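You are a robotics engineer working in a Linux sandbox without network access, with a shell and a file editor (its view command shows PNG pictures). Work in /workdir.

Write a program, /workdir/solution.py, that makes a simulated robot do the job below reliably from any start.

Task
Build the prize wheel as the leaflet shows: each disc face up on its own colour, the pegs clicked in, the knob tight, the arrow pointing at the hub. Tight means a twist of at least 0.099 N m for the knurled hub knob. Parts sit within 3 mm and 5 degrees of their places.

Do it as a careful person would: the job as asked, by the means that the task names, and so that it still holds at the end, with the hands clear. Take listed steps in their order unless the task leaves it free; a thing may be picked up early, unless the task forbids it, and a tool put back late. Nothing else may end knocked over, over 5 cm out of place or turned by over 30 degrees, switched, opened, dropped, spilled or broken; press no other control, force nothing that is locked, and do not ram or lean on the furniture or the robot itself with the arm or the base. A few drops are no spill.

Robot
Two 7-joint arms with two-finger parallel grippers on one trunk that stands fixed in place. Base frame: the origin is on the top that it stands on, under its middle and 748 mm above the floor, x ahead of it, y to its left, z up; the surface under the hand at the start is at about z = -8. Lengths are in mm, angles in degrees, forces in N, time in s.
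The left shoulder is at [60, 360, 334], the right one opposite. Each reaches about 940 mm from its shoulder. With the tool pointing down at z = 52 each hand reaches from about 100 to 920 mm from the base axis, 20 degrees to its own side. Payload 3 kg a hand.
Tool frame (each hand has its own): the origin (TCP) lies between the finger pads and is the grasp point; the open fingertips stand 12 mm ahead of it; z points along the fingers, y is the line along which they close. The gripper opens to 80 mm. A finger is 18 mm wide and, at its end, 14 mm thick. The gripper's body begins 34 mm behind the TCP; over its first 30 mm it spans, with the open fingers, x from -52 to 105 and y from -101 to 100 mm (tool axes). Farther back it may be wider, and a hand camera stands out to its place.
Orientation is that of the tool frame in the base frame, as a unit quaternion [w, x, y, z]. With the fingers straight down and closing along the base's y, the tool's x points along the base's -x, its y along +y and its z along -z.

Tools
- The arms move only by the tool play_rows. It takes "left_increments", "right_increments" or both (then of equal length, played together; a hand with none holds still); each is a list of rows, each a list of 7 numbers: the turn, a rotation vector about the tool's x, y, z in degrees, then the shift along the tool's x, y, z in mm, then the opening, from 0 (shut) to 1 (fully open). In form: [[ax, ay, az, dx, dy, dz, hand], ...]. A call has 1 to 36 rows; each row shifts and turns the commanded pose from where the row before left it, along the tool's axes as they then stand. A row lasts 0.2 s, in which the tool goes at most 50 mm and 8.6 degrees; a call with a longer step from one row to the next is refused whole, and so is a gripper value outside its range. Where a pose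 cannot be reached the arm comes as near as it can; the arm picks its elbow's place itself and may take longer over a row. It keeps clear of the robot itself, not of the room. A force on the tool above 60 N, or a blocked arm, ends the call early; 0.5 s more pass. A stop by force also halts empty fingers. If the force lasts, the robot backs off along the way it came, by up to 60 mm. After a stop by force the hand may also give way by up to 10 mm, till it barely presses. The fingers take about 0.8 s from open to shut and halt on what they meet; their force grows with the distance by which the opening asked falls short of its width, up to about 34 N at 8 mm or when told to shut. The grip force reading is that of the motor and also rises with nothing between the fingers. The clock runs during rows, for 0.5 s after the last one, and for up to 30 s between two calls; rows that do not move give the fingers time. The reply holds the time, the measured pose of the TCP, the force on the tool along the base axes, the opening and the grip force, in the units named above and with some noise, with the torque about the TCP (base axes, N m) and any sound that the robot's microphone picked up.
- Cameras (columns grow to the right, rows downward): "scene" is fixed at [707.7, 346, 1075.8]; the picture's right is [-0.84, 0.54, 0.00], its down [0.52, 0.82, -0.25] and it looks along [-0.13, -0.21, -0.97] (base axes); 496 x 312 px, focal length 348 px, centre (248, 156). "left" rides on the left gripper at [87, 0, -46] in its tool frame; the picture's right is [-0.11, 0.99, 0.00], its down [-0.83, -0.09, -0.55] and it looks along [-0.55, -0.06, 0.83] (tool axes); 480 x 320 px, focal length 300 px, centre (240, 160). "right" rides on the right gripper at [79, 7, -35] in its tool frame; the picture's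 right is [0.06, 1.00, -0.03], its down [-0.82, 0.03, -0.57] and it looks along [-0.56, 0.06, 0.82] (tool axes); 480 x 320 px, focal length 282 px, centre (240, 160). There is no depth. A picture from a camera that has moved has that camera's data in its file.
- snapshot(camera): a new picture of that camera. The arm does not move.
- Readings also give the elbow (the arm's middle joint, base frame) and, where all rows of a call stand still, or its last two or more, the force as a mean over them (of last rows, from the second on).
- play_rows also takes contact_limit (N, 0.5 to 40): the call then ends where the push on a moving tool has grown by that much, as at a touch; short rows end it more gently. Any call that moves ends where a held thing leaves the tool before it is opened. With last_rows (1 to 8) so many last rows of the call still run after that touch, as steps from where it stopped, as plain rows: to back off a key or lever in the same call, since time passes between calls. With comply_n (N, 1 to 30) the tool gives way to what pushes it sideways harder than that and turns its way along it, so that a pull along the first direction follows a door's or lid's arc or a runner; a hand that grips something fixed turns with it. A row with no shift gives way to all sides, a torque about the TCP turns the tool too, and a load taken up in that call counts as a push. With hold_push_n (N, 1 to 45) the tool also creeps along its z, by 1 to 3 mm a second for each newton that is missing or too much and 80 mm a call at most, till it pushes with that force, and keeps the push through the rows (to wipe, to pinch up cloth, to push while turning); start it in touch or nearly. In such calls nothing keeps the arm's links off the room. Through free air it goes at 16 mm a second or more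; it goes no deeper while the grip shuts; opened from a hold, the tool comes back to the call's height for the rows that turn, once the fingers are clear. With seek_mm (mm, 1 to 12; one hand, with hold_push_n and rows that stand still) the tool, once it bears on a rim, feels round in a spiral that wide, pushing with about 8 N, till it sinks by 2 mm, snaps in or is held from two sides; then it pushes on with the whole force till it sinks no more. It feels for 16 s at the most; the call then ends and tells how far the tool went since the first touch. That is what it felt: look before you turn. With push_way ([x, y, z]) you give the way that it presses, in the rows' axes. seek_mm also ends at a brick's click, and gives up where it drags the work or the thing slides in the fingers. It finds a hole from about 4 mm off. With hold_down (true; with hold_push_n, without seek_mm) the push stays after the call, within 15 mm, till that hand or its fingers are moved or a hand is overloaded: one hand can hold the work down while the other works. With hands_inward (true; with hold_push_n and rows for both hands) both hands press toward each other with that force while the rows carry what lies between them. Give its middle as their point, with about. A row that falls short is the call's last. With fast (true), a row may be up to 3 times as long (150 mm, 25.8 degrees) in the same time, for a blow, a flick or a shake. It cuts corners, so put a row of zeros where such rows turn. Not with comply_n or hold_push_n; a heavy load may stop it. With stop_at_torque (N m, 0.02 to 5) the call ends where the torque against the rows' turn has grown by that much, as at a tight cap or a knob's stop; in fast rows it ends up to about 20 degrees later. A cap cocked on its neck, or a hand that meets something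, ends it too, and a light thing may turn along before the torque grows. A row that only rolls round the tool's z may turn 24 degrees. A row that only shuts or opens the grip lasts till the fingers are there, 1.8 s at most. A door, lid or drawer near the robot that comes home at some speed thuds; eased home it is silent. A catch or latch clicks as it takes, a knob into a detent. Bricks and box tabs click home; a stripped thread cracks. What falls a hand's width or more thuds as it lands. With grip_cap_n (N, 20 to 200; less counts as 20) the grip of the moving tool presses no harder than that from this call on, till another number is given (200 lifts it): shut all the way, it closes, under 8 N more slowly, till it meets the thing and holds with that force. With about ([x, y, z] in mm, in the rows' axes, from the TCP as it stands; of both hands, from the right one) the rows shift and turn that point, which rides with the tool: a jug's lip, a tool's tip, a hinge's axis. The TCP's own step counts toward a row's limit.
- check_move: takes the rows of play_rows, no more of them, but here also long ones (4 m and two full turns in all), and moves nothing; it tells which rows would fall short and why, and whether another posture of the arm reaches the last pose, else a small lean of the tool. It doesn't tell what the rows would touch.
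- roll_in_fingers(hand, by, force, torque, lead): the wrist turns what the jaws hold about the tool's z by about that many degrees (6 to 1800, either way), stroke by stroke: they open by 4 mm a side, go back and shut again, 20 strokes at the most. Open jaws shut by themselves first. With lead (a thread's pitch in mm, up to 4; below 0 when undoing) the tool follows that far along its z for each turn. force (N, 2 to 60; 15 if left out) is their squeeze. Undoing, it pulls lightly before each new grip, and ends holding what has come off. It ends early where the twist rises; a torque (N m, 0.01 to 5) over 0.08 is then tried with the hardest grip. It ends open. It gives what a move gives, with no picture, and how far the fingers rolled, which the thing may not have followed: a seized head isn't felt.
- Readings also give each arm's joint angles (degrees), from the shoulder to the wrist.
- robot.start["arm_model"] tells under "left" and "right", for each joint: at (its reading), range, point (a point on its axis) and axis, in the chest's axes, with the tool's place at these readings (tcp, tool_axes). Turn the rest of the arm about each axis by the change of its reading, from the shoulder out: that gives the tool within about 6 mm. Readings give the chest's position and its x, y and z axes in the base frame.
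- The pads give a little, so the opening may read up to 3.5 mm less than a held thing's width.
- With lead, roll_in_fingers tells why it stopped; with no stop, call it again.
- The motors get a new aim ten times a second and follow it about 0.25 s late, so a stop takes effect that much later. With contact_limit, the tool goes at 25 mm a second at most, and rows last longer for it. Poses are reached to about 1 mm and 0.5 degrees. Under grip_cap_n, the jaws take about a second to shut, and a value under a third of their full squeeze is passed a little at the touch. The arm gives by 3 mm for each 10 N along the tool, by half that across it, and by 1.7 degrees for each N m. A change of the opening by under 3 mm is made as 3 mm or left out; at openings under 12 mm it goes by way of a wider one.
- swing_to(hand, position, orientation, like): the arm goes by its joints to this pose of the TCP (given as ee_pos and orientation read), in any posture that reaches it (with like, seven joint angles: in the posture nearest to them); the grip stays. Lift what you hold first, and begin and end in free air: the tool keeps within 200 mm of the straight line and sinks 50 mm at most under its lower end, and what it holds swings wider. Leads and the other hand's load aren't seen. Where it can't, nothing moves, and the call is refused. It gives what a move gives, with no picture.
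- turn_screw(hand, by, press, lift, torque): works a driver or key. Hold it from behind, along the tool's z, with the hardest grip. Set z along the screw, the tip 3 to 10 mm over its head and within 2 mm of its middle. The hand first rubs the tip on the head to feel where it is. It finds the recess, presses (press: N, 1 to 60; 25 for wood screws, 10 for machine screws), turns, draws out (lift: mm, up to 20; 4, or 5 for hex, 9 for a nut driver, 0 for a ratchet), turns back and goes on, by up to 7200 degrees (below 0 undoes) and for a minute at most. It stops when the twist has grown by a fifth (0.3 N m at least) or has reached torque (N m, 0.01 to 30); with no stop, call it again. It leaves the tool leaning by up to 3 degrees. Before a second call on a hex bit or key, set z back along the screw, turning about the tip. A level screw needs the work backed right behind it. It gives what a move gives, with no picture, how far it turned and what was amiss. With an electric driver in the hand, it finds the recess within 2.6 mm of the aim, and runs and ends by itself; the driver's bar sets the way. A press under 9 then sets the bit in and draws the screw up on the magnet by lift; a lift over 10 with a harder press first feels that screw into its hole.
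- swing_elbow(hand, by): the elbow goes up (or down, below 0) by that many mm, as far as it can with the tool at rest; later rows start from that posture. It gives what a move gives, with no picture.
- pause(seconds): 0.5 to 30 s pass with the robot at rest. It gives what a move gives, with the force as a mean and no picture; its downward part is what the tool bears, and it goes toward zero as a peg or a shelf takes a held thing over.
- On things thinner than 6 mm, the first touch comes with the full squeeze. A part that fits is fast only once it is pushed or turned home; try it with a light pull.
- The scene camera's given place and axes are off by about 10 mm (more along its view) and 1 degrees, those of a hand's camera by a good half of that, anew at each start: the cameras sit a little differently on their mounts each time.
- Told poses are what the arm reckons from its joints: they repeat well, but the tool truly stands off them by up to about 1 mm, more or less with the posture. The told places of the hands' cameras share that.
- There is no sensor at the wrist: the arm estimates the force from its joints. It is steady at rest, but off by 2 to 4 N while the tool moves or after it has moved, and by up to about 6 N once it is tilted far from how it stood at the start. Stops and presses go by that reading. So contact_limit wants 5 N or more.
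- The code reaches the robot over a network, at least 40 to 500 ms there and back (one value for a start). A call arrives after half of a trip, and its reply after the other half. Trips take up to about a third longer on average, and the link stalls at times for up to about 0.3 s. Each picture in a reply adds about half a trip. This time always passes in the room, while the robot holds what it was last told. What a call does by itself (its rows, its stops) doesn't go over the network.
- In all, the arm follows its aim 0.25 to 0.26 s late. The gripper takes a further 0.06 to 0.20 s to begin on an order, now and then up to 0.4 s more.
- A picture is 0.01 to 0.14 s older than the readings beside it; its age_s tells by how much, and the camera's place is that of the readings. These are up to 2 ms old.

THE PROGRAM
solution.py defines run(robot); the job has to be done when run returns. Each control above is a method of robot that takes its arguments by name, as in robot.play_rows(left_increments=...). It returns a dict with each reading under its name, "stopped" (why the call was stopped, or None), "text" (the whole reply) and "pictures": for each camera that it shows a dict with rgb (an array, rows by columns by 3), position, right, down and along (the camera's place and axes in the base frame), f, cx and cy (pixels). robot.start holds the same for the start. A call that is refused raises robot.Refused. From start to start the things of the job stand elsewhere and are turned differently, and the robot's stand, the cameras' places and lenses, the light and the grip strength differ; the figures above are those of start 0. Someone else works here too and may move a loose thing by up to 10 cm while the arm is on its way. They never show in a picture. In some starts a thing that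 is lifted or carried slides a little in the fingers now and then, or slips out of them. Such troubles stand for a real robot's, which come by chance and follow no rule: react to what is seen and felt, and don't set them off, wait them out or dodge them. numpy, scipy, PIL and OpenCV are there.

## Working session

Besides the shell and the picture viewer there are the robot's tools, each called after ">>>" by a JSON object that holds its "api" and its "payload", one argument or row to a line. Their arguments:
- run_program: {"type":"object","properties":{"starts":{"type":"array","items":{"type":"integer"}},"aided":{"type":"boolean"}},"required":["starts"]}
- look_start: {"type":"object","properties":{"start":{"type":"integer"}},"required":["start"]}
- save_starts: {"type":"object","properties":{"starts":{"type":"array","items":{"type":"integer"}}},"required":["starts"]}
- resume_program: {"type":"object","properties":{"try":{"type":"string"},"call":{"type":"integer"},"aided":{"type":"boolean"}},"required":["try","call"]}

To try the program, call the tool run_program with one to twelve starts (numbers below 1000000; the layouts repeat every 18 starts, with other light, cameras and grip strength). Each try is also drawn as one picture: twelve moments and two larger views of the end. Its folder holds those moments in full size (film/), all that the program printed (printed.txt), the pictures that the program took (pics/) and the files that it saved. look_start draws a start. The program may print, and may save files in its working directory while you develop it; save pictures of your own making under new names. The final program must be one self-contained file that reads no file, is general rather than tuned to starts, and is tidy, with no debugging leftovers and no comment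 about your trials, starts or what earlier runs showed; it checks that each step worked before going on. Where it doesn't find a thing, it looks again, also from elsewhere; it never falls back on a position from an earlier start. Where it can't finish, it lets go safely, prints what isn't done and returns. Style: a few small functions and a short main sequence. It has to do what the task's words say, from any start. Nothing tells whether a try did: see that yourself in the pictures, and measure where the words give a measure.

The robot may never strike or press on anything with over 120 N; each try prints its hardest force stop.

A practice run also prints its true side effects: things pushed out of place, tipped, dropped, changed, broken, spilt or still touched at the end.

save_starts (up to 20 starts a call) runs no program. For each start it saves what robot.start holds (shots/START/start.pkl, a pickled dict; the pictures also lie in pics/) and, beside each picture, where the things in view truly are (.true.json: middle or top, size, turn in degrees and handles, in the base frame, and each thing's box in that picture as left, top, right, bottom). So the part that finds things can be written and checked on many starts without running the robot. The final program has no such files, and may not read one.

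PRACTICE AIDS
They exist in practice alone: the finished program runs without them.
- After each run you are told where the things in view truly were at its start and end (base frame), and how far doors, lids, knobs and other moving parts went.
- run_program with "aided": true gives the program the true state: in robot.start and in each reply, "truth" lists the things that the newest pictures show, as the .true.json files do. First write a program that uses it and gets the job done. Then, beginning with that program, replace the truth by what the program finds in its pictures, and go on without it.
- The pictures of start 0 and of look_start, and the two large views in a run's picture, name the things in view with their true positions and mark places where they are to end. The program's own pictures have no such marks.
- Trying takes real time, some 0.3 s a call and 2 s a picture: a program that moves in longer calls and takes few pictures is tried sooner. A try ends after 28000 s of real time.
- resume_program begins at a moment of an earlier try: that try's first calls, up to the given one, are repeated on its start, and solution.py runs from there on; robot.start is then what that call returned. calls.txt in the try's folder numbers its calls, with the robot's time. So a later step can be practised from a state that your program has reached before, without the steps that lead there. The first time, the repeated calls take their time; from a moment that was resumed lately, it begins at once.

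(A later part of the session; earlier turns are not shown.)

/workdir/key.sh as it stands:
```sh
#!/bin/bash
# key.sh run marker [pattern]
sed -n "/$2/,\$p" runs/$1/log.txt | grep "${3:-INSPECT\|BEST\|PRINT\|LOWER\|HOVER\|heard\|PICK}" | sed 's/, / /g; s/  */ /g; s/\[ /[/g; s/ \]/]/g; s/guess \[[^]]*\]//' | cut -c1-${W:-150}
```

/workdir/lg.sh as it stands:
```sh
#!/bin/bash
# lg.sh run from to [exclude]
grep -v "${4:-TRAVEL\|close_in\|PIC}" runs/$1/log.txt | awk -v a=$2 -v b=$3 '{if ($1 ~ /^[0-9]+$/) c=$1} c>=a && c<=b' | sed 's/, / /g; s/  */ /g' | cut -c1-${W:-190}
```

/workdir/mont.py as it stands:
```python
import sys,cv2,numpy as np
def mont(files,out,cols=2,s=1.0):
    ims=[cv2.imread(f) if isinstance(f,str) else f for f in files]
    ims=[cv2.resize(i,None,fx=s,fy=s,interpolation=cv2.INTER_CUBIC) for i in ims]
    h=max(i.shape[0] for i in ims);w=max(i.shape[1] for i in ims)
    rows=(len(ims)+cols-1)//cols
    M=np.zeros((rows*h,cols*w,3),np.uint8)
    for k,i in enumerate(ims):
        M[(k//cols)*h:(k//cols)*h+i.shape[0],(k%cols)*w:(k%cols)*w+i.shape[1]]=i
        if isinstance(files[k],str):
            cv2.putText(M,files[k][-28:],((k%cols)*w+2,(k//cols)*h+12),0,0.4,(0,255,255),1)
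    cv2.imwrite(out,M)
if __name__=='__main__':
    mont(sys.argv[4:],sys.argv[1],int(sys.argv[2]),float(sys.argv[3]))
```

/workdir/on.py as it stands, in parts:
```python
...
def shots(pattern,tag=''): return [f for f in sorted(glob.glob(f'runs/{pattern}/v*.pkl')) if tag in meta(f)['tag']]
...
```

View /tmp/m.png

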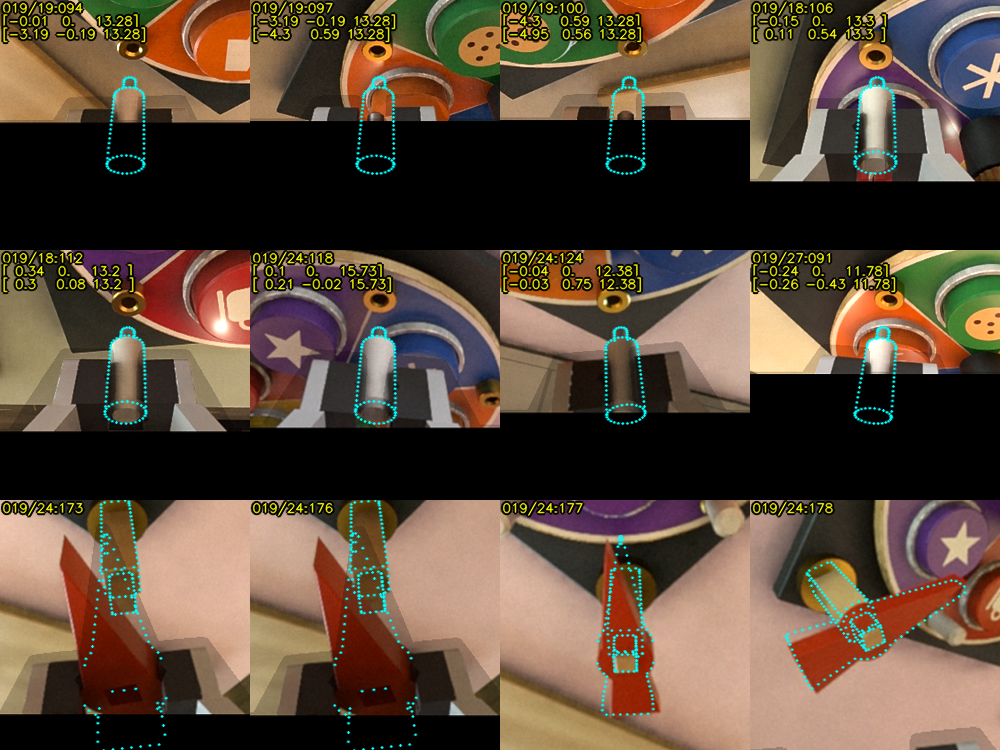

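```bash
cd /workdir && for r in 18 24 27; do echo $r; sed -n '/pegs_are_in/,/post_stands/p' runs/019_start$r/log.txt | grep "HOVER\|LOWER\|peg.press" | sed 's/, / /g; s/  */ /g; s/\[ /[/g; s/ \]/]/g; s/ x \[.*held/ held/; s/ peg \[.*true/ true/; s/q \[[^]]*\]//; s/place_peg.//; s/.stops so.*//; s/^ *[0-9]* [0-9.]* //; s/rim pe//' | cut -c1-110 | tr '\n' ' ' | sed 's/HOVER/\n/g'; echo; grep -m1 "hardest" runs/019_start$r/log.txt | cut -c1-200; done; grep -m1 "hardest" runs/019_start19/log.txt | cut -c1-200
```

```text
18

 goal [481.4 -76.2 63.3] held [0.1 0.5 13.3] true tilt 0  LOWER 3.3 off [-0.1 -0.3] l press 7 [485.4 -78.3 58.0] F [-4.1 10.2 43.6] w 11.6  {'heard': 'snap'} 
 goal [576.2 -55. 63.2] held [0.3 0.1 13.2] true tilt 0  LOWER 5.8 off [0.7 -0.2] l press 7 [579.7 -56.2 59.9] F [-8.8 13.9 44.8] w 11.6   LOWER 2.3 off [0.6 -0.3] l press 7 [576.5 -55.6 58.8] F [-13.4 13.5 44.7] w 10.9  {'heard': 'snap'} 
 goal [416.2 -1.8 67.3] held [0.3 0.2 17.4] true tilt 1  LOWER 4.7 off [0.7 1.3] r press 7 [416.7 1.1 63.2] F [-8.5 -4.1 44.0] w 10.7  {'heard': 'snap'} 
 goal [604. 34.9 67.4] held [-0.1 0.1 17.4] true tilt 0  LOWER 4.7 off [0.3 0.1] r press 7 [606.8 36.7 57.8] F [-3.7 -4.7 34.4] w 11.7  {'heard': 'snap'} 
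 goal [447.1 88.4 66.8] held [-0.6 0.1 16.9] true tilt 0  LOWER 3.5 off [0.8 0.9] r press 7 [450.9 92.9 63.2] F [-1.7 -3.2 42.3] w 10.8  {'heard': 'snap'} 
 goal [542.6 108. 66.7] held [1.1 0.2 16.8] true tilt 0  LOWER 6.0 off [0.9 0.2] r press 7 [545.7 111.1 58.5] F [-2.8 -3.1 33.5] w 11.0  {'heard': 'snap'} 
24

 goal [455.6 37.6 65.9] held [0.2 -0. 15.7] true tilt 0  LOWER 5.4 off [1.1 0.5] r press 7 [460.6 38.6 69.9] F [-3.8 -13.2 44.7] w 9.7   LOWER 5.7 off [-0.2 0.5] r press 7 [459.1 37.3 64.4] F [-1.3 -2.7 0.8] w 9.7  {'stopped': 'the force on the tool passed its limit at 73 
 goal [376.2 73.2 62.6] held [-0. 0.8 12.4] true tilt 1  LOWER 4.8 off [0.3 -0.7] l press 7 [377.8 70.7 60.2] F [-3.2 1.7 45.6] w 9.7  {'heard': 'snap'  
 goal [529.2 92.7 66.2] held [1.4 0. 16.] true tilt 0  LOWER 5.4 off [0.3 0.2] r press 7 [531.6 97.0 63.9] F [-3.8 -4.7 35.8] w 10.1  {'heard': 'snap'  
 goal [365.7 159.6 65.9] held [0.9 -0.3 15.7] true tilt 0  LOWER 5.5 off [0.7 0.1] r press 7 [368.2 164.8 64.0] F [-4.6 -6.3 43.1] w 9.7  {'heard': 'snap'  
 goal [518.7 178.6 66.5] held [-0. -0.4 16.3] true tilt 1  LOWER 5.0 off [-0.1 0.9] r press 7 [519.2 181.2 69.8] F [-13.7 -16.1 45.4] w 10.1  { LOWER 6.5 off [0.9 0.1] r press 7 [519.6 179.3 64.0] F [-13.6 -15.3 45.2] w 10.1  {'heard': 'snap'  
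 goal [438.5 214.5 66.5] held [0.6 -0.2 16.3] true tilt 0  LOWER 5.1 off [0.5 0.5] r press 7 [442.6 215.6 70.1] F [-4.8 -15.4 44.3] w 9.7  { 
 448  933.5    r place_peg.press 7 [459.1, 37.3, 64.4] F [-1.3, -2.7, 0.8] w 9.7 q [ -2 124   2  27 -67] {'stopped': 'the force on the tool passed its limit at 73 N (the readings are from ', 'heard': 
27

 goal [515.9 -26.3 58.5] held [-0.3 -0.4 11.8] true tilt 1  LOWER 5.2 off [0.4 -0.4] l press 7 [520.9 -27.4 52.7] F [-4.0 7.0 43.4] w 10.8  {'heard': 'snap'  
 goal [595.4 10.1 63.4] held [-2.4 -0.1 16.7] true tilt 1  LOWER 3.2 off [1.6 -0.1] r press 7 [601.1 13.3 58.1] F [-1.1 -7.0 42.5] w 10.0  {'heard': 'snap'  
 goal [441.4 23.6 63.] held [-2.4 -0.4 16.2] true tilt 1  LOWER 4.1 off [1.5 1.2] r press 7 [443.5 25.9 54.6] F [-2.7 1.1 23.9] w 10.9  {'heard': 'snap'  
 goal [604.1 98.1 62.9] held [-0.9 -0.3 16.2] true tilt 0  LOWER 3.8 off [0.7 -0.2] r press 7 [607.2 100.6 57.8] F [-8.8 -8.8 43.1] w 10.2  {'heard': 'snap'  
  41   74.8    r lower.feel_to 25 [524.9, 62.2, 29.1] F [-1.1, 0.1, 2.5] w 48.6 q [  7 108  -9  32 -53] {'stopped': 'the force on the tool passed its limit at 60 N (the readings are from ', 'stops so'
 438  791.1    l press.move 1 [470.6, -70.3, 52.2] F [-1.7, 0.0, 2.5] w 11.5 q [ 12 116 -15  31  80] {'stopped': 'the force on the tool passed its limit at 61 N (the readings are from ', 'stops so': '
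```

```bash
cd /workdir && W=125 ./key.sh 019_start27 pegs_are_in "BEST\|PRINT\|PICK\|lay_down.feel" | awk '$1>500' | head -14
```

```text
 507 937.1 PICK held [9.1 0. 8.8] [127.1 0.1 127.]
 509 943.7 l lay_down.feel_to 11 [560.1 299.6 18.9] F [0.0 1.3 -0.3] w 9.8 q [22 132 -34 21 -104] {'stopped': 'TOUCH' 'stops 
 515 951.4 BEST_GRIP [563. 300.1 18.1] x [-0.7 -0.7 -0.] open 21 crowd 0.6 z [0. 0. -1.]
 523 960.7 PICK held [-6.5 0. 7.8] [-0.2 -89.7 0.]
 560 1018.8 BEST_GRIP [599.2 207.9 6.6] x [-0. 1. -0.] open 16 crowd 1.0 z [0. -0. -1.]
 568 1030.6 PICK held [-5.7 0. 7.6] [-127.4 -0.2 -126.6]
 570 1036.2 l lay_down.feel_to 11 [600.4 200.3 6.6] F [-0.5 2.9 1.3] w 9.7 q [21 120 -31 26 -52] {'stopped': 'TOUCH' 'stops s
 576 1043.3 BEST_GRIP [599.6 203. 6.6] x [0. 1. -0.] open 16 crowd 1.0 z [-0. -0. -1.]
 584 1054.8 PICK held [-8.6 0. 7.9] [-127.2 0.1 -126.8]
 586 1060.6 l lay_down.feel_to 11 [600.0 199.6 6.9] F [0.7 1.7 1.4] w 9.7 q [23 120 -33 27 -51] {'stopped': 'TOUCH' 'stops so
 592 1067.5 BEST_GRIP [598.8 205.9 6.6] x [-0. 1. -0.] open 16 crowd 1.0 z [0. -0. -1.]
 600 1079.7 PICK held [-15.4 0. 8.1] [127.1 0.8 127.3]
 602 1085.4 l lay_down.feel_to 11 [599.7 199.5 6.8] F [1.3 0.1 -0.7] w 9.7 q [24 120 -36 27 -49] {'stopped': 'TOUCH' 'stops s
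 608 1092.8 BEST_GRIP [599.2 198.7 6.6] x [0. 1. -0.] open 16 crowd 1.1 z [-0. -0. -1.]
```

```bash
cd /workdir
./lg.sh 019_start19 316 320; grep -h -m1 "LOWER" runs/01[679]*/log.txt | cut -c12-40 | tr '\n' ' '; cat > /tmp/r.py <<'E'
from on import *
ims=[]
for r,n,y in (('19',93,90),('19',94,180),('19',97,180),('27',int(shots('019_start27','place_peg.hover')[1][-7:-4]),180)):
    ims.append(cv2.imread(f'runs/019_start{r}/v{n:03d}.png')[y:y+140,170:310])
mont(ims,'/tmp/m.png',4,2)
E
./py /tmp/r.py
```

```text
 316 646.3 l pick.feel_to 8 [669.7 333.0 36.9] F [-1.6 -0.7 1.1] w 25.7 q [ 12 112 -14 31 -33] 
 317 647.3 l grip.open 1 [669.6 333.1 36.8] F [-1.7 -0.6 1.1] w 10.8 q [ 12 112 -14 31 -33] 
 318 648.5 l pick.move 3 [669.1 332.6 60.5] F [-0.5 0.3 -0.2] w 10.8 q [ 12 113 -14 33 -33] 
 319 652.4 l travel.fly 15 [476.0 -65.2 88.0] F [-1.1 0.1 1.0] w 10.8 q [ 20 117 -18 36 8] 
 320 652.4 HOVER goal [474.8 -62.2 64. ] x [-0.6 0.8 0. ] crowd 0.2 held [-3.2 -0.2 13.3] peg [477.9 -67.7 74.7] tilt 0 ERR [ -85.1 -244.7 74.7] true tilt 90 rim pe
 LOWER 8.2 off [ 0.2 -0. ]  LOWER 5.5 off [ 0.  -0.3]  LOWER 7.2 off [0.1 0.9]  LOWER 8.5 off [0.6 0.7]  LOWER 6.6 off [0.5 0.9]  LOWER 45.3 off [-0.2  0.3]  LOWER 6.0 off [0.  0.6]  LOWER 8.1 off [0.3 0.4]  LOWER 7.4 off [-0.1 -0.2]  LOWER 45.0 off [0.  0.2]  LOWER 4.1 off [ 0.2 -0.4] 
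```

View /tmp/m.png

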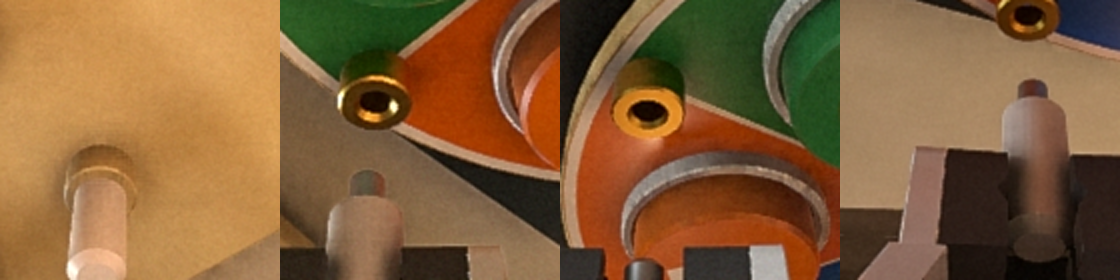

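```bash
cd /workdir && wc -l src/*.py && cat build.py
```

```text
  164 src/a_geom.py
   47 src/b_kin.py
  151 src/c_parts.py
  239 src/d_vision.py
  164 src/e_hand.py
  173 src/f_bench.py
  149 src/g_skills.py
  258 src/h_steps.py
 1345 total
import glob,sys,pickle
src=''.join(open(f).read() for f in sorted(glob.glob('src/*.py')))
a=dict(x.split('=') for x in sys.argv[1:])
if 'final' not in a:
    st=pickle.load(open(a['resume'],'rb')) if 'resume' in a else None
    src+=open('dev.py').read()+f"\nnan=np.nan\nRESUME={st!r}\nSKIP=[{a.get('skip','')}]\nLIMIT={a.get('limit',2500)}\n"+(open('ex/arm.py').read() if st else '')
    if 'extra' in a: src+='\n'+open(a['extra']).read()
open('solution.py','w').write(src); compile(src,'s','exec'); print(len(src.splitlines()),'lines')
```

```bash
cd /workdir && cat src/a_geom.py src/b_kin.py src/c_parts.py
```

```text
import contextlib
import functools
import itertools
from dataclasses import dataclass, replace

import cv2
import numpy as np
from scipy import ndimage
from scipy.optimize import linear_sum_assignment
from scipy.spatial.transform import Rotation

X, Y, Z = np.eye(3)


class Mishap(Exception):
    """Something went wrong that another try may put right."""


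def expect(condition, otherwise):
    if not condition:
        raise Mishap(otherwise)


# ---------------------------------------------------------------- geometry

def unit(v):
    return v / (np.linalg.norm(v, axis=-1, keepdims=True) + 1e-12)


def shift(*offset):
    """Poses are 4 x 4 matrices; this one only shifts."""
    pose = np.eye(4)
    pose[:3, 3] = np.hstack(offset)
    return pose


def turn(degrees):
    """The pose that only turns, by a rotation vector."""
    pose = np.eye(4)
    pose[:3, :3] = cv2.Rodrigues(np.radians(np.asarray(degrees, float)))[0]
    return pose


def turn_of(pose):
    return Rotation.from_matrix(pose[:3, :3]).as_rotvec(degrees=True)


def inverse(pose):
    return np.linalg.inv(pose)


def moved(pose, points):
    return np.asarray(points) @ pose[:3, :3].T + pose[:3, 3]


def polar(radius, degrees):
    angle = np.radians(degrees)
    return np.stack([radius * np.cos(angle), radius * np.sin(angle)], -1)


def bearing_of(v):
    return np.degrees(np.arctan2(v[1], v[0]))


def wrapped(degrees):
    return (degrees + 180) % 360 - 180


def at_height(xy, z):
    xy = np.asarray(xy, float)
    return np.concatenate([xy, 0 * xy[..., :1] + z], -1)


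class Circle:
    def __init__(self, radius, centre=(0, 0)):
        self.radius, self.centre = radius, np.array(centre, float)

    def distance(self, xy):
        return np.hypot(xy[..., 0] - self.centre[0], xy[..., 1] - self.centre[1]) - self.radius

    def rim(self, gap):
        """Points round the outline, and the outward normals there."""
        normal = polar(1, np.linspace(0, 360, int(2 * np.pi * self.radius / gap) + 2, endpoint=False))
        return self.centre + self.radius * normal, normal

    def corners(self, eye):
        """Where an upright wall on this outline shows an upright edge to the eye."""
        away = eye - self.centre
        spread = np.degrees(np.arccos(min(1, self.radius / (np.linalg.norm(away) + 1e-9))))
        normal = polar(1, bearing_of(away) + np.array([-spread, spread]))
        return self.centre + self.radius * normal, normal


class Polygon:
    def __init__(self, points):
        self.points = np.array(points, float)
        self.sides = np.roll(self.points, -1, 0) - self.points
        self.normals = unit(self.sides)[:, ::-1] * [1, -1]

    def distance(self, xy):
        x, y = xy[..., :1] - self.points[:, 0], xy[..., 1:] - self.points[:, 1]
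        dx, dy = self.sides.T
        along = np.clip((x * dx + y * dy) / (dx ** 2 + dy ** 2), 0, 1)
        gap = np.sqrt(((x - along * dx) ** 2 + (y - along * dy) ** 2).min(-1))
        crossings = (((y >= 0) != (y >= dy)) & ((x * dy - y * dx) * dy < 0)).sum(-1)
        return np.where(crossings % 2, -gap, gap)

    def rim(self, gap):
        ends = np.r_[0, np.cumsum(np.linalg.norm(self.sides, axis=1))]
        place = np.interp(np.arange(gap / 2, ends[-1], gap), ends, np.arange(len(ends)))
        side = place.astype(int)
        return self.points[side] + (place - side)[:, None] * self.sides[side], self.normals[side]

    def corners(self, eye):
        before = np.roll(self.normals, 1, 0)
        sharp = (before * self.normals).sum(1) < .3
        return self.points[sharp], unit(before + self.normals)[sharp]


def square(side):
    return rectangle(-side / 2, side / 2, -side / 2, side / 2)


def rectangle(x0, x1, y0, y1):
    return Polygon([(x0, y0), (x1, y0), (x1, y1), (x0, y1)])


class Prism:
    """An upright piece of a part: an outline, maybe with a hole, between two heights.

    Its edges are looked for in pictures at points a gap apart; with no gap, they are not.
    Rough edges serve to find a thing, but not to measure it.
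    """

    def __init__(self, outline, foot, top, hole=None, gap=None, rough=False):
        self.outline, self.foot, self.top, self.hole, self.gap, self.rough = outline, foot, top, hole, gap, rough

    def distance(self, points):
        flat = self.outline.distance(points[..., :2])
        if self.hole:
            flat = np.maximum(flat, -self.hole.distance(points[..., :2]))
        tall = np.maximum(self.foot - points[..., 2], points[..., 2] - self.top)
        return np.where(np.minimum(flat, tall) > 0, np.hypot(flat, tall), np.maximum(flat, tall))

    def skin(self, gap=6):
        """Points on its walls."""
        xy = np.vstack([self.outline.rim(gap)[0], self.outline.corners(1e3 * X[:2])[0]])
        heights = np.linspace(self.foot, self.top, int(self.top - self.foot) // 20 + 2)
        return np.vstack([at_height(xy, z) for z in heights])

    def edges(self, eye):
        """Rows of point, tangent, outward direction and whether it is a contour to the eye."""
        rows = []
        for outline, sign in [(self.outline, 1)] + [(self.hole, -1)] * bool(self.hole):
            xy, normal = outline.rim(self.gap)
            wall_seen = ((eye[:2] - xy) * normal).sum(1) * sign > 0
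            for z, up in (self.top, 1), (self.foot, -1):
                contour = wall_seen != ((eye[2] - z) * up > 0)
                rows.append(np.column_stack([at_height(xy, z), at_height(normal[:, ::-1] * [-1, 1], 0),
                                             at_height(sign * normal, up), contour]))
        heights = np.arange(self.foot + self.gap / 2, self.top, self.gap)
        for xy, normal in zip(*self.outline.corners(eye[:2])):
            rows.append(np.reshape([[*xy, z, 0, 0, 1, *normal, 0, True] for z in heights], (-1, 10)))
        return np.vstack(rows)


MARGIN = np.array([6, 6, 6, 4, 6, 6, 12])


class Joints:
    """One arm's kinematics, from the model that the robot gives."""

    def __init__(self, model, chest):
        self.zero = np.array(model["at"])
        self.low, self.high = np.array(model["range"]).T
        self.points = moved(chest, model["point"])
        self.axes = unit(np.array(model["axis"]) @ chest[:3, :3].T)
        self.tool = chest @ shift(model["tcp"])
        self.tool[:3, :3] = chest[:3, :3] @ Rotation.from_matrix(np.transpose(model["tool_axes"])).as_matrix()

    def forward(self, angles):
        """The tool's pose, and each joint's place and axis."""
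        pose, points, axes = np.eye(4), [], []
        for point, axis, angle in zip(self.points, self.axes, angles - self.zero):
            points.append(moved(pose, point))
            axes.append(pose[:3, :3] @ axis)
            step = turn(axis * angle)
            step[:3, 3] = point - step[:3, :3] @ point
            pose = pose @ step
        return pose @ self.tool, np.array(points), np.array(axes)

    def solve(self, goal, angles):
        """Joint angles near the given ones that reach the goal with the elbow up, or None."""
        angles = np.array(angles, float)
        for step in range(40):
            pose, points, axes = self.forward(angles)
            error = np.r_[(goal - pose)[:3, 3] / 5, turn_of(goal @ inverse(pose))]
            if step > 3 and np.linalg.norm(error) < .1:
                return angles
            jacobian = np.c_[np.radians(np.cross(axes, pose[:3, 3] - points)) / 5, axes].T
            pull = np.clip(angles, self.low + 2 * MARGIN, self.high - 2 * MARGIN) - angles
            pull[2] -= .3 * angles[2] * (step < 12)
            change = pull + np.linalg.solve(jacobian.T @ jacobian + 1e-3 * np.eye(7), jacobian.T @ (error - jacobian @ pull))
            angles = np.clip(angles + change / max(1, abs(change).max() / 25), self.low + MARGIN, self.high - MARGIN)
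        return None

    def strain(self, angles):
        """A cost that grows as joints near their limits and as the elbow swings aside."""
        if angles is None or abs(angles[4]) > 110:
            return np.inf
        return 4 * np.exp(-np.minimum(angles - self.low, self.high - angles) / MARGIN).sum() + abs(angles[2]) / 30


# ---------------------------------------------------------------- the kit

DOWN = turn(180 * Y)


def colour(rgb):
    soft = 120 * np.log(rgb + 20)
    return 3 * soft - 2 * soft.mean(-1, keepdims=True)


def whiteness(rgb):
    return rgb.min(-1, keepdims=True)


def darkness(rgb):
    return -rgb.max(-1, keepdims=True)


def brassiness(rgb):
    return 150 * (rgb[..., :1] - rgb[..., 2:]) / (rgb[..., :1] + rgb[..., 2:] + 15)


def redness(rgb):
    return 150 * (rgb[..., :1] - rgb[..., 1:2]) / (rgb[..., :1] + rgb[..., 1:2] + 15)


def spun(step, full=360):
    return [turn(Z * angle) for angle in np.arange(0, full, step)]


def from_above(height, step=15, leans=(0,)):
    """Poses of the tool round an upright axis; leaning ones are raised so that the fingers reach no lower."""
    return [pose @ shift(0, 0, height + min(3, abs(lean) / 8)) @ turn(Y * lean) @ DOWN for pose in spun(step) for lean in leans]


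@dataclass(eq=False)
class Part:
    """A kind of thing at its nominal size.

    rests are the poses in which it can lie on a level top. tone turns a picture into one in which
    the part's outline shows: a single channel in which the part is the brighter side, or colours.
    sure is the certainty from which a find counts. grips are the tool's poses that take it, across width.
    Its colour is either pale or within hues.
    """
    name: str
    prisms: list
    rests: list = (np.eye(4),)
    tone: callable = colour
    sure: float = .2
    grips: list = ()
    width: float = 0
    pale: bool = False
    hues: tuple = (-180, 180)

    def __post_init__(self):
        self.skin = np.vstack([prism.skin() for prism in self.prisms])
        self.middle = (self.skin.min(0) + self.skin.max(0)) / 2
        self.radius = np.linalg.norm(self.skin, axis=1).max()


@dataclass(eq=False)
class Thing:
    """A part where it is. load holds the things that sit on it; score tells how surely it was found."""
    part: Part
    pose: np.ndarray
    size: float = 1
    load: tuple = ()
    hue: float = 0
    score: float = 0
    face_down: bool = False

    @property
    def place(self):
        return self.pose[:3, 3]

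    @property
    def middle(self):
        return self.at(self.part.middle)

    @property
    def tilt(self):
        return np.degrees(np.arccos(np.clip(self.pose[2, 2], -1, 1)))

    @property
    def lying(self):
        return self.part in (PEG, POST) and 40 < self.tilt < 140

    def at(self, points):
        return moved(self.pose, self.size * np.asarray(points))

    def frame(self, pose):
        return self.pose @ shift((self.size - 1) * pose[:3, 3]) @ pose

    def fitting(self, part, pose):
        """A thing that sits on this one at the given pose."""
        return Thing(part, self.frame(pose), self.size)

    def local(self, points):
        return (points - self.place) @ self.pose[:3, :3] / self.size

    def after(self, motion):
        return replace(self, pose=motion @ self.pose, load=tuple(thing.after(motion) for thing in self.load))

    def distance(self, points):
        local = self.local(points)
        own = [self.size * prism.distance(local) for prism in self.part.prisms]
        return np.min(own + [thing.distance(points) for thing in self.load], 0)

    def edges(self, eye, fine):
        """The rows of Prism.edges that can be seen from there."""
        prisms = [prism for prism in self.part.prisms if prism.rough and not fine]
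        prisms = prisms or [prism for prism in self.part.prisms if prism.gap and not prism.rough]
        rows = np.vstack([prism.edges(self.local(eye)) for prism in prisms])
        if self.part.tone is not colour:
            rows = rows[rows[:, 9] > 0]
        points = self.at(rows[:, :3])[:, None]
        rays = points + unit(eye - points) * np.geomspace(.6, 50, 14)[:, None]
        return rows[self.distance(rays).min(1) > -.1]


RINGS = polar(64, np.arange(0, 360, 60))
SOCKETS = polar(94, np.arange(30, 360, 60))
SPOKE = rectangle(20, 85, -.8, .8).points
CORNER = np.array([98., 98.])
ARROW_SIDE = np.vstack([(54.5, .3), polar(13, np.linspace(46, 142, 6)), (-35.7, 13)])

STAND = Part("stand", [Prism(square(240), -18, 0, gap=8), Prism(Circle(6), 0, 57), Prism(Circle(17, CORNER), 0, 12)],
             [shift(0, 0, 18) @ pose for pose in spun(2.5, 90)], darkness)
SPINDLE = Part("spindle", [Prism(Circle(6), 0, 48, gap=2), Prism(Circle(3.7), 48, 57, gap=1)])
MORTISE = Part("post's socket", [Prism(Circle(17), 0, 12, square(16.6), gap=2)], spun(10, 90))
BOARD = Part("board", [Prism(rectangle(-160, 160, -120, 120), 0, 12, gap=10)], spun(2, 180), sure=.1)
HOLDER = Part("peg holder", [Prism(Circle(8.5), 0, 8.6, Circle(3.5), gap=2)])
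WHEEL = Part("wheel", [Prism(Circle(105), -8, 0), Prism(Circle(17), 0, 28), Prism(Circle(103.8), -.01, 0, Circle(100.9), gap=6)]
             + [Prism(Circle(25.7, xy), 0, 4, Circle(22.7, xy), gap=7, rough=True) for xy in RINGS]
             + [Prism(Circle(7.2, xy), 0, 8.4) for xy in SOCKETS]
             + [Prism(Polygon(SPOKE @ polar(1, angle + np.array([0, 90]))), -.01, 0, gap=5) for angle in range(30, 360, 60)],
             [shift(0, 0, 8) @ pose for pose in spun(5, 60)], whiteness, .25, from_above(20), 34)
BEARING = Part("bearing", [Prism(Circle(27), 0, 12, Circle(6.4), gap=3)], sure=.3, grips=from_above(15), width=54, pale=True)
KNOB = Part("knob", [Prism(Circle(15.7), 0, 14, gap=2), Prism(Circle(12.6), 14, 17)], tone=brassiness,
            grips=from_above(14.5), width=31.4, hues=(8, 55))
DISC = Part("disc", [Prism(Circle(21.8), 0, 14.5, gap=3)], sure=.3, grips=from_above(17.5, 15, range(0, 49, 12)), width=43.6)
PEG = Part("peg", [Prism(Circle(6), -9, 16, gap=1.6), Prism(Circle(2.5), -16.6, -9, gap=1.2)],
           [shift(0, 0, 17.3)] + [shift(0, 0, 6) @ pose @ turn(90 * Y) for pose in spun(15)], 
           grips=from_above(13), width=12, pale=True)
POST = Part("post", [Prism(square(16), 0, 60, gap=4), Prism(square(10), 60, 74, gap=2.5)],
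            spun(10, 90) + [shift(0, 0, 8) @ pose @ turn(90 * Y) @ shift(0, 0, -37) for pose in spun(8)],
            sure=.12, grips=from_above(52, 90), width=16, hues=(8, 45))
ARROW = Part("arrow", [Prism(Polygon(np.vstack([ARROW_SIDE, ARROW_SIDE[::-1] * [1, -1]])), 0, 12, square(10.5), gap=3.5)],
             spun(10), redness, grips=[turn(Z * yaw) @ grip for yaw in (0, -20, 20) for grip in from_above(14, 180, range(0, 49, 12))], width=26, hues=(-12, 12))
```

```bash
cd /workdir && cat src/d_vision.py
```

```text
# ---------------------------------------------------------------- vision

class Lens:
    """How a hand's camera truly sits, against where it is told to be."""
    error = np.eye(4)


def camera_pose(picture):
    pose = shift(picture["position"])
    pose[:3, :3] = Rotation.from_matrix(np.c_[picture["right"], picture["down"], picture["along"]]).as_matrix()
    return pose


class View:
    """A picture from a hand's camera. blockers are clouds of points that stand in its way."""

    def __init__(self, picture, told, lens, blockers):
        self.rgb = picture["rgb"].astype(np.float32)
        self.told, self.lens, self.focal = told, lens, picture["f"]
        self.intrinsics = np.array([[self.focal, 0, picture["cx"] - .5], [0, self.focal, picture["cy"] - .5], Z])
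        self.free = np.zeros(self.rgb.shape[:2], np.float32)
        self.free[3:-3, 3:-3] = 1
        for cloud in blockers:
            hull = cv2.convexHull(self.pixels(cloud).astype(np.int32))
            cv2.fillConvexPoly(self.free, hull, 0)
            cv2.polylines(self.free, [hull], True, 0, 9)

    @property
    def pose(self):
        return self.told @ self.lens.error

    def pixels(self, points, change=np.eye(4)):
        matrix = self.intrinsics @ inverse(self.pose @ change)[:3]
        return cv2.perspectiveTransform(points.reshape(1, -1, 3), matrix).reshape(*points.shape[:-1], 2)

    def outline(self, thing, fine=False):
        """Points on the thing's edges in sight, their pixels, the outward normals there, and their weights."""
        rows = thing.edges(self.pose[:3, 3], fine)
        pixels, along, out = (self.pixels(thing.at(rows[:, :3] + .1 * step)) for step in (0, rows[:, 3:6], rows[:, 6:9]))
        normals = unit(along - pixels)[:, ::-1] * [1, -1]
        normals *= np.sign(((out - pixels) * normals).sum(1, keepdims=True))
        return rows[:, :3], pixels, normals, np.linalg.norm(along - pixels, axis=1) * (CREASE + (1 - CREASE) * rows[:, 9])

    @functools.lru_cache(32)
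    def toned(self, tone):
        return blurred(tone(self.rgb), .6)

    @functools.lru_cache(64)
    def field(self, tone, blur):
        """For each pixel: how a sharp edge there runs, whatever its contrast, and whether it is in sight."""
        down, right = np.gradient(blurred(self.toned(tone), .7) - blurred(self.toned(tone), 4), axis=(0, 1))
        slope = (right + 1j * down).astype(np.complex64)
        run = (slope * (slope if tone is colour else -abs(slope))).mean(-1)
        field = blurred(np.dstack([run.real, run.imag, (abs(slope) ** 2).mean(-1)]), blur)
        field[..., 2] = ndimage.maximum_filter(field[..., 2], int(2 * blur) * 2 + 3) + FAINT / blur
        return field * (self.free / field[..., 2])[..., None]


FAINT, CREASE, RING, EMBLEM = 8, .5, .7, 72


def blurred(image, spread):
    return cv2.GaussianBlur(image, (0, 0), spread).reshape(image.shape)


def sample(image, pixels):
    flat = pixels.reshape(-1, pixels.shape[-2], 2).astype(np.float32)
    return cv2.remap(image, flat, None, cv2.INTER_LINEAR).reshape(*pixels.shape[:-1], -1)


def support(thing, views, offsets=np.zeros(3), blur=0):
    """The share of the thing's edges that the views bear out, if it is shifted by each offset; blur is in mm."""
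    total = count = full = 0
    for view in views:
        points, _, normals, weights = view.outline(thing, fine=not blur)
        run = weights * (normals @ [1, 1j]) ** (2 if thing.part.tone is colour else 1)
        spread = np.clip(round(blur * view.focal / np.linalg.norm(view.pose[:3, 3] - thing.place)), .7, 6)
        shifted = (np.tile(offsets, len(points)) + thing.at(points).ravel()).reshape(*offsets.shape[:-1], -1, 3)
        field = sample(view.field(thing.part.tone, spread), view.pixels(shifted)).reshape(*offsets.shape[:-1], -1)
        total = total + field @ np.c_[run.real, run.imag, 0 * run.real].astype(np.float32).ravel()
        count, full = count + field[..., 2::3] @ weights, max(full, min(weights.sum(), 130 * np.median(weights)))
    return total / (np.maximum(count, .6 * full) + .1 * full)


def certainty(thing, views):
    """The thing's support, less what any long straight edge would give it."""
    scores = support(thing, views, np.vstack([np.zeros(3), at_height(polar(16, np.arange(0, 360, 6)), 0)]))
    return scores[0] - RING * max(0, np.minimum(scores[1:31], scores[31:]).max())


def search(guesses, views, reach, step):
    """Shift each guess over a level grid; gives the support and the thing wherever it peaks, the best first."""
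    grid = np.arange(-(reach // step), reach // step + 1) * step
    offsets = at_height(np.stack(np.meshgrid(grid, grid), -1), 0)
    found = []
    for guess in guesses:
        seeing = [view for view in views if sample(view.free, view.pixels(guess.place + offsets)).any()]
        if seeing:
            scores = support(guess, seeing, offsets, step / 2)
            peaks = (scores == ndimage.maximum_filter(scores, 5)) & (scores > max(.12, .7 * scores.max()))
            found += [(score, guess.after(shift(offset))) for score, offset in zip(scores[peaks], offsets[peaks])]
    return sorted(found, key=lambda pair: -pair[0])


def apart(found, gap, rivals=1):
    """Of things that stand closer together than the gap, keep only the first few."""
    kept = []
    for score, thing in found:
        if sum(np.linalg.norm((thing.middle - other.middle)[:2]) < gap for other in kept) < rivals:
            kept.append(thing)
            yield score, thing


def match(thing, view, width):
    """Pair the thing's edges with the picture's edges up to width pixels from them."""
    points, pixels, normals, _ = view.outline(thing, fine=width < 4)
    steps = np.arange(-width - 1.25, width + 1.3, .25)
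    across = pixels[:, None] + normals[:, None] * steps[:, None]
    tone = view.toned(thing.part.tone)
    profile = np.mean([sample(tone, across + k * normals[:, None, ::-1] * [1, -1]) for k in (-1, 0, 1)], 0)
    fall = ndimage.uniform_filter1d(profile[:, :-6] - profile[:, 6:], 3, 1)
    fall = np.sqrt((fall ** 2).mean(-1)) if thing.part.tone is colour else fall[..., 0]
    steps, before, here, after = steps[4:-4], fall[:, :-2], fall[:, 1:-1], fall[:, 2:]
    peaks = here * (here >= before) * (here > after)
    best = np.arange(len(points)), (peaks * np.exp(-(steps / width) ** 2)).argmax(1)
    offset = steps[best[1]] + .125 * (after - before)[best] / np.maximum((2 * here - before - after)[best], 1e-6)
    good = (peaks[best] > 2.5) & (sample(view.free, across).min((1, 2)) > .5)
    return view, points[good], (pixels + normals * offset[:, None])[good], normals[good]


def adjust(thing, matches, slack, tolerance):
    """Move the thing onto its matched edges.

    slack tells how far each of these is likely to be off: x, y, z (mm), the turns about them (degrees)
    and, if given, the size (percent) and the same six of the camera.
    """
    matches = [entry for entry in matches if len(entry[1])]
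    if not matches:
        return thing
    slack = np.r_[slack, np.zeros(13 - len(slack)), .5]
    free = np.flatnonzero(slack)

    def changed(values):
        d = np.zeros(14)
        d[free] = values * slack[free]
        new = thing.after(shift(thing.place + d[:3]) @ turn(d[3:6]) @ shift(-thing.place))
        return replace(new, size=thing.size * (1 + d[6] / 100)), shift(d[7:10]) @ turn(d[10:13]), d[13]

    def misses(values):
        new, camera, swell = changed(values)
        return np.concatenate([((view.pixels(new.at(points), camera) - pixels) * normals).sum(1) + swell
                               for view, points, pixels, normals in matches])

    values, steps = np.zeros(len(free)), np.eye(len(free))
    for _ in range(2):
        miss = misses(values)
        slopes = np.array([misses(values + 1e-3 * step) - miss for step in steps]) / 1e-3
        miss -= values @ slopes
        for _ in range(6):
            weighted = slopes / (tolerance ** 2 + (miss + values @ slopes) ** 2) * .5
            values = -np.linalg.solve(weighted @ slopes.T + steps, weighted @ miss)
    new, camera, _ = changed(values)
    lens = matches[0][0].lens
    lens.error = lens.error @ camera
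    return new


def fit(thing, views, slack, widths=(5, 4, 3, 2, 1.5)):
    for width in widths:
        thing = adjust(thing, [match(thing, view, width) for view in views], slack, width / 3)
    return thing


def resting(part, size, places):
    return [Thing(part, shift(place), size).fitting(part, rest) for place in places for rest in part.rests]


def hunt(guesses, views, reach, step, slack, tries=3):
    """Search round the guesses and fit the best finds; gives them as search does, but with their certainty."""
    found = (pair for pair in search(guesses, views, reach, step) if has_its_colour(pair[1], views))
    fitted = [fit(thing, views, slack) for _, thing in itertools.islice(apart(found, 18, 3), tries)]
    return list(apart(sorted([(certainty(thing, views), thing) for thing in fitted], key=lambda pair: -pair[0]), 11))


def along_sight(view, point, shifts):
    return [point + unit(point - view.pose[:3, 3]) * by for by in shifts]


def calibrate(wheel, views, height_slack, size_slack):
    """Find how the camera sits on its hand from views of the wheel, and with it the wheel's true pose."""
    matches = []
    for view in views:
        guesses = [wheel.after(shift(place - wheel.place)) for place in along_sight(view, wheel.place, range(-60, 61, 6))]
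        for _, guess in search(guesses, [view], 36, 3)[:1]:
            alone = fit(guess, [view], (9, 9, 9, 2, 2, 3))
            matches += [match(alone, view, 2)] * bool(support(alone, [view]) > .3)
    expect(len(matches) >= 3, "the wheel is not seen well")
    slack = (20, 20, height_slack, 0, 0, 3, size_slack, 8, 8, 15, .7, .7, .7)
    for tolerance in 20, 3, 1:
        wheel = adjust(wheel, matches, slack, tolerance)
    return fit(wheel, views, slack, (3, 2, 2, 1.5))


def colours_at(points, views):
    return np.vstack([sample(view.rgb, view.pixels(points))[sample(view.free, view.pixels(points))[:, 0] > .5] for view in views])


def hue_at(points, views):
    """The hue there, in linear light so that glare leaves it alone."""
    colours = colours_at(points, views) ** 2.2
    return bearing_of(np.median(unit(colours @ polar(1, np.array([0, 120, 240]))), 0)) if len(colours) else np.nan


def has_its_colour(thing, views):
    points = .6 * thing.at(thing.part.prisms[0].skin(3)) + .4 * thing.middle
    colours = colours_at(points, views)
    if thing.part.pale:
        return 2 * np.sum(colours.min(1) > .42 * colours.max(1) + 5) > len(colours)
    return thing.part.hues[0] <= hue_at(points, views) <= thing.part.hues[1]


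def disc_hue(disc, views):
    return hue_at(disc.at(at_height(polar(19, np.arange(0, 360, 10)), 14.5)), views)


def field_hues(wheel, views):
    """The hues of the wheel's fields, from beside their rings."""
    spots = [np.vstack([polar(30, angle + np.arange(-15, 16, 5)), polar(95, angle + np.arange(-18, 19, 3))])
             for angle in range(0, 360, 60)]
    return np.array([hue_at(wheel.at(at_height(xy, 0)), views) for xy in spots])


def emblem(disc, views):
    """How much the middle of the disc's upper face stands out from its border; only its front bears an emblem."""
    middle, border = (colours_at(disc.at(at_height(polar(radii, np.arange(0, 3600, 37)), 15)), views)
                      for radii in (np.linspace(1, 9, 98), 19))
    return np.percentile((middle - np.median(border, 0)).max(1), 75) if len(middle) and len(border) else 0
```

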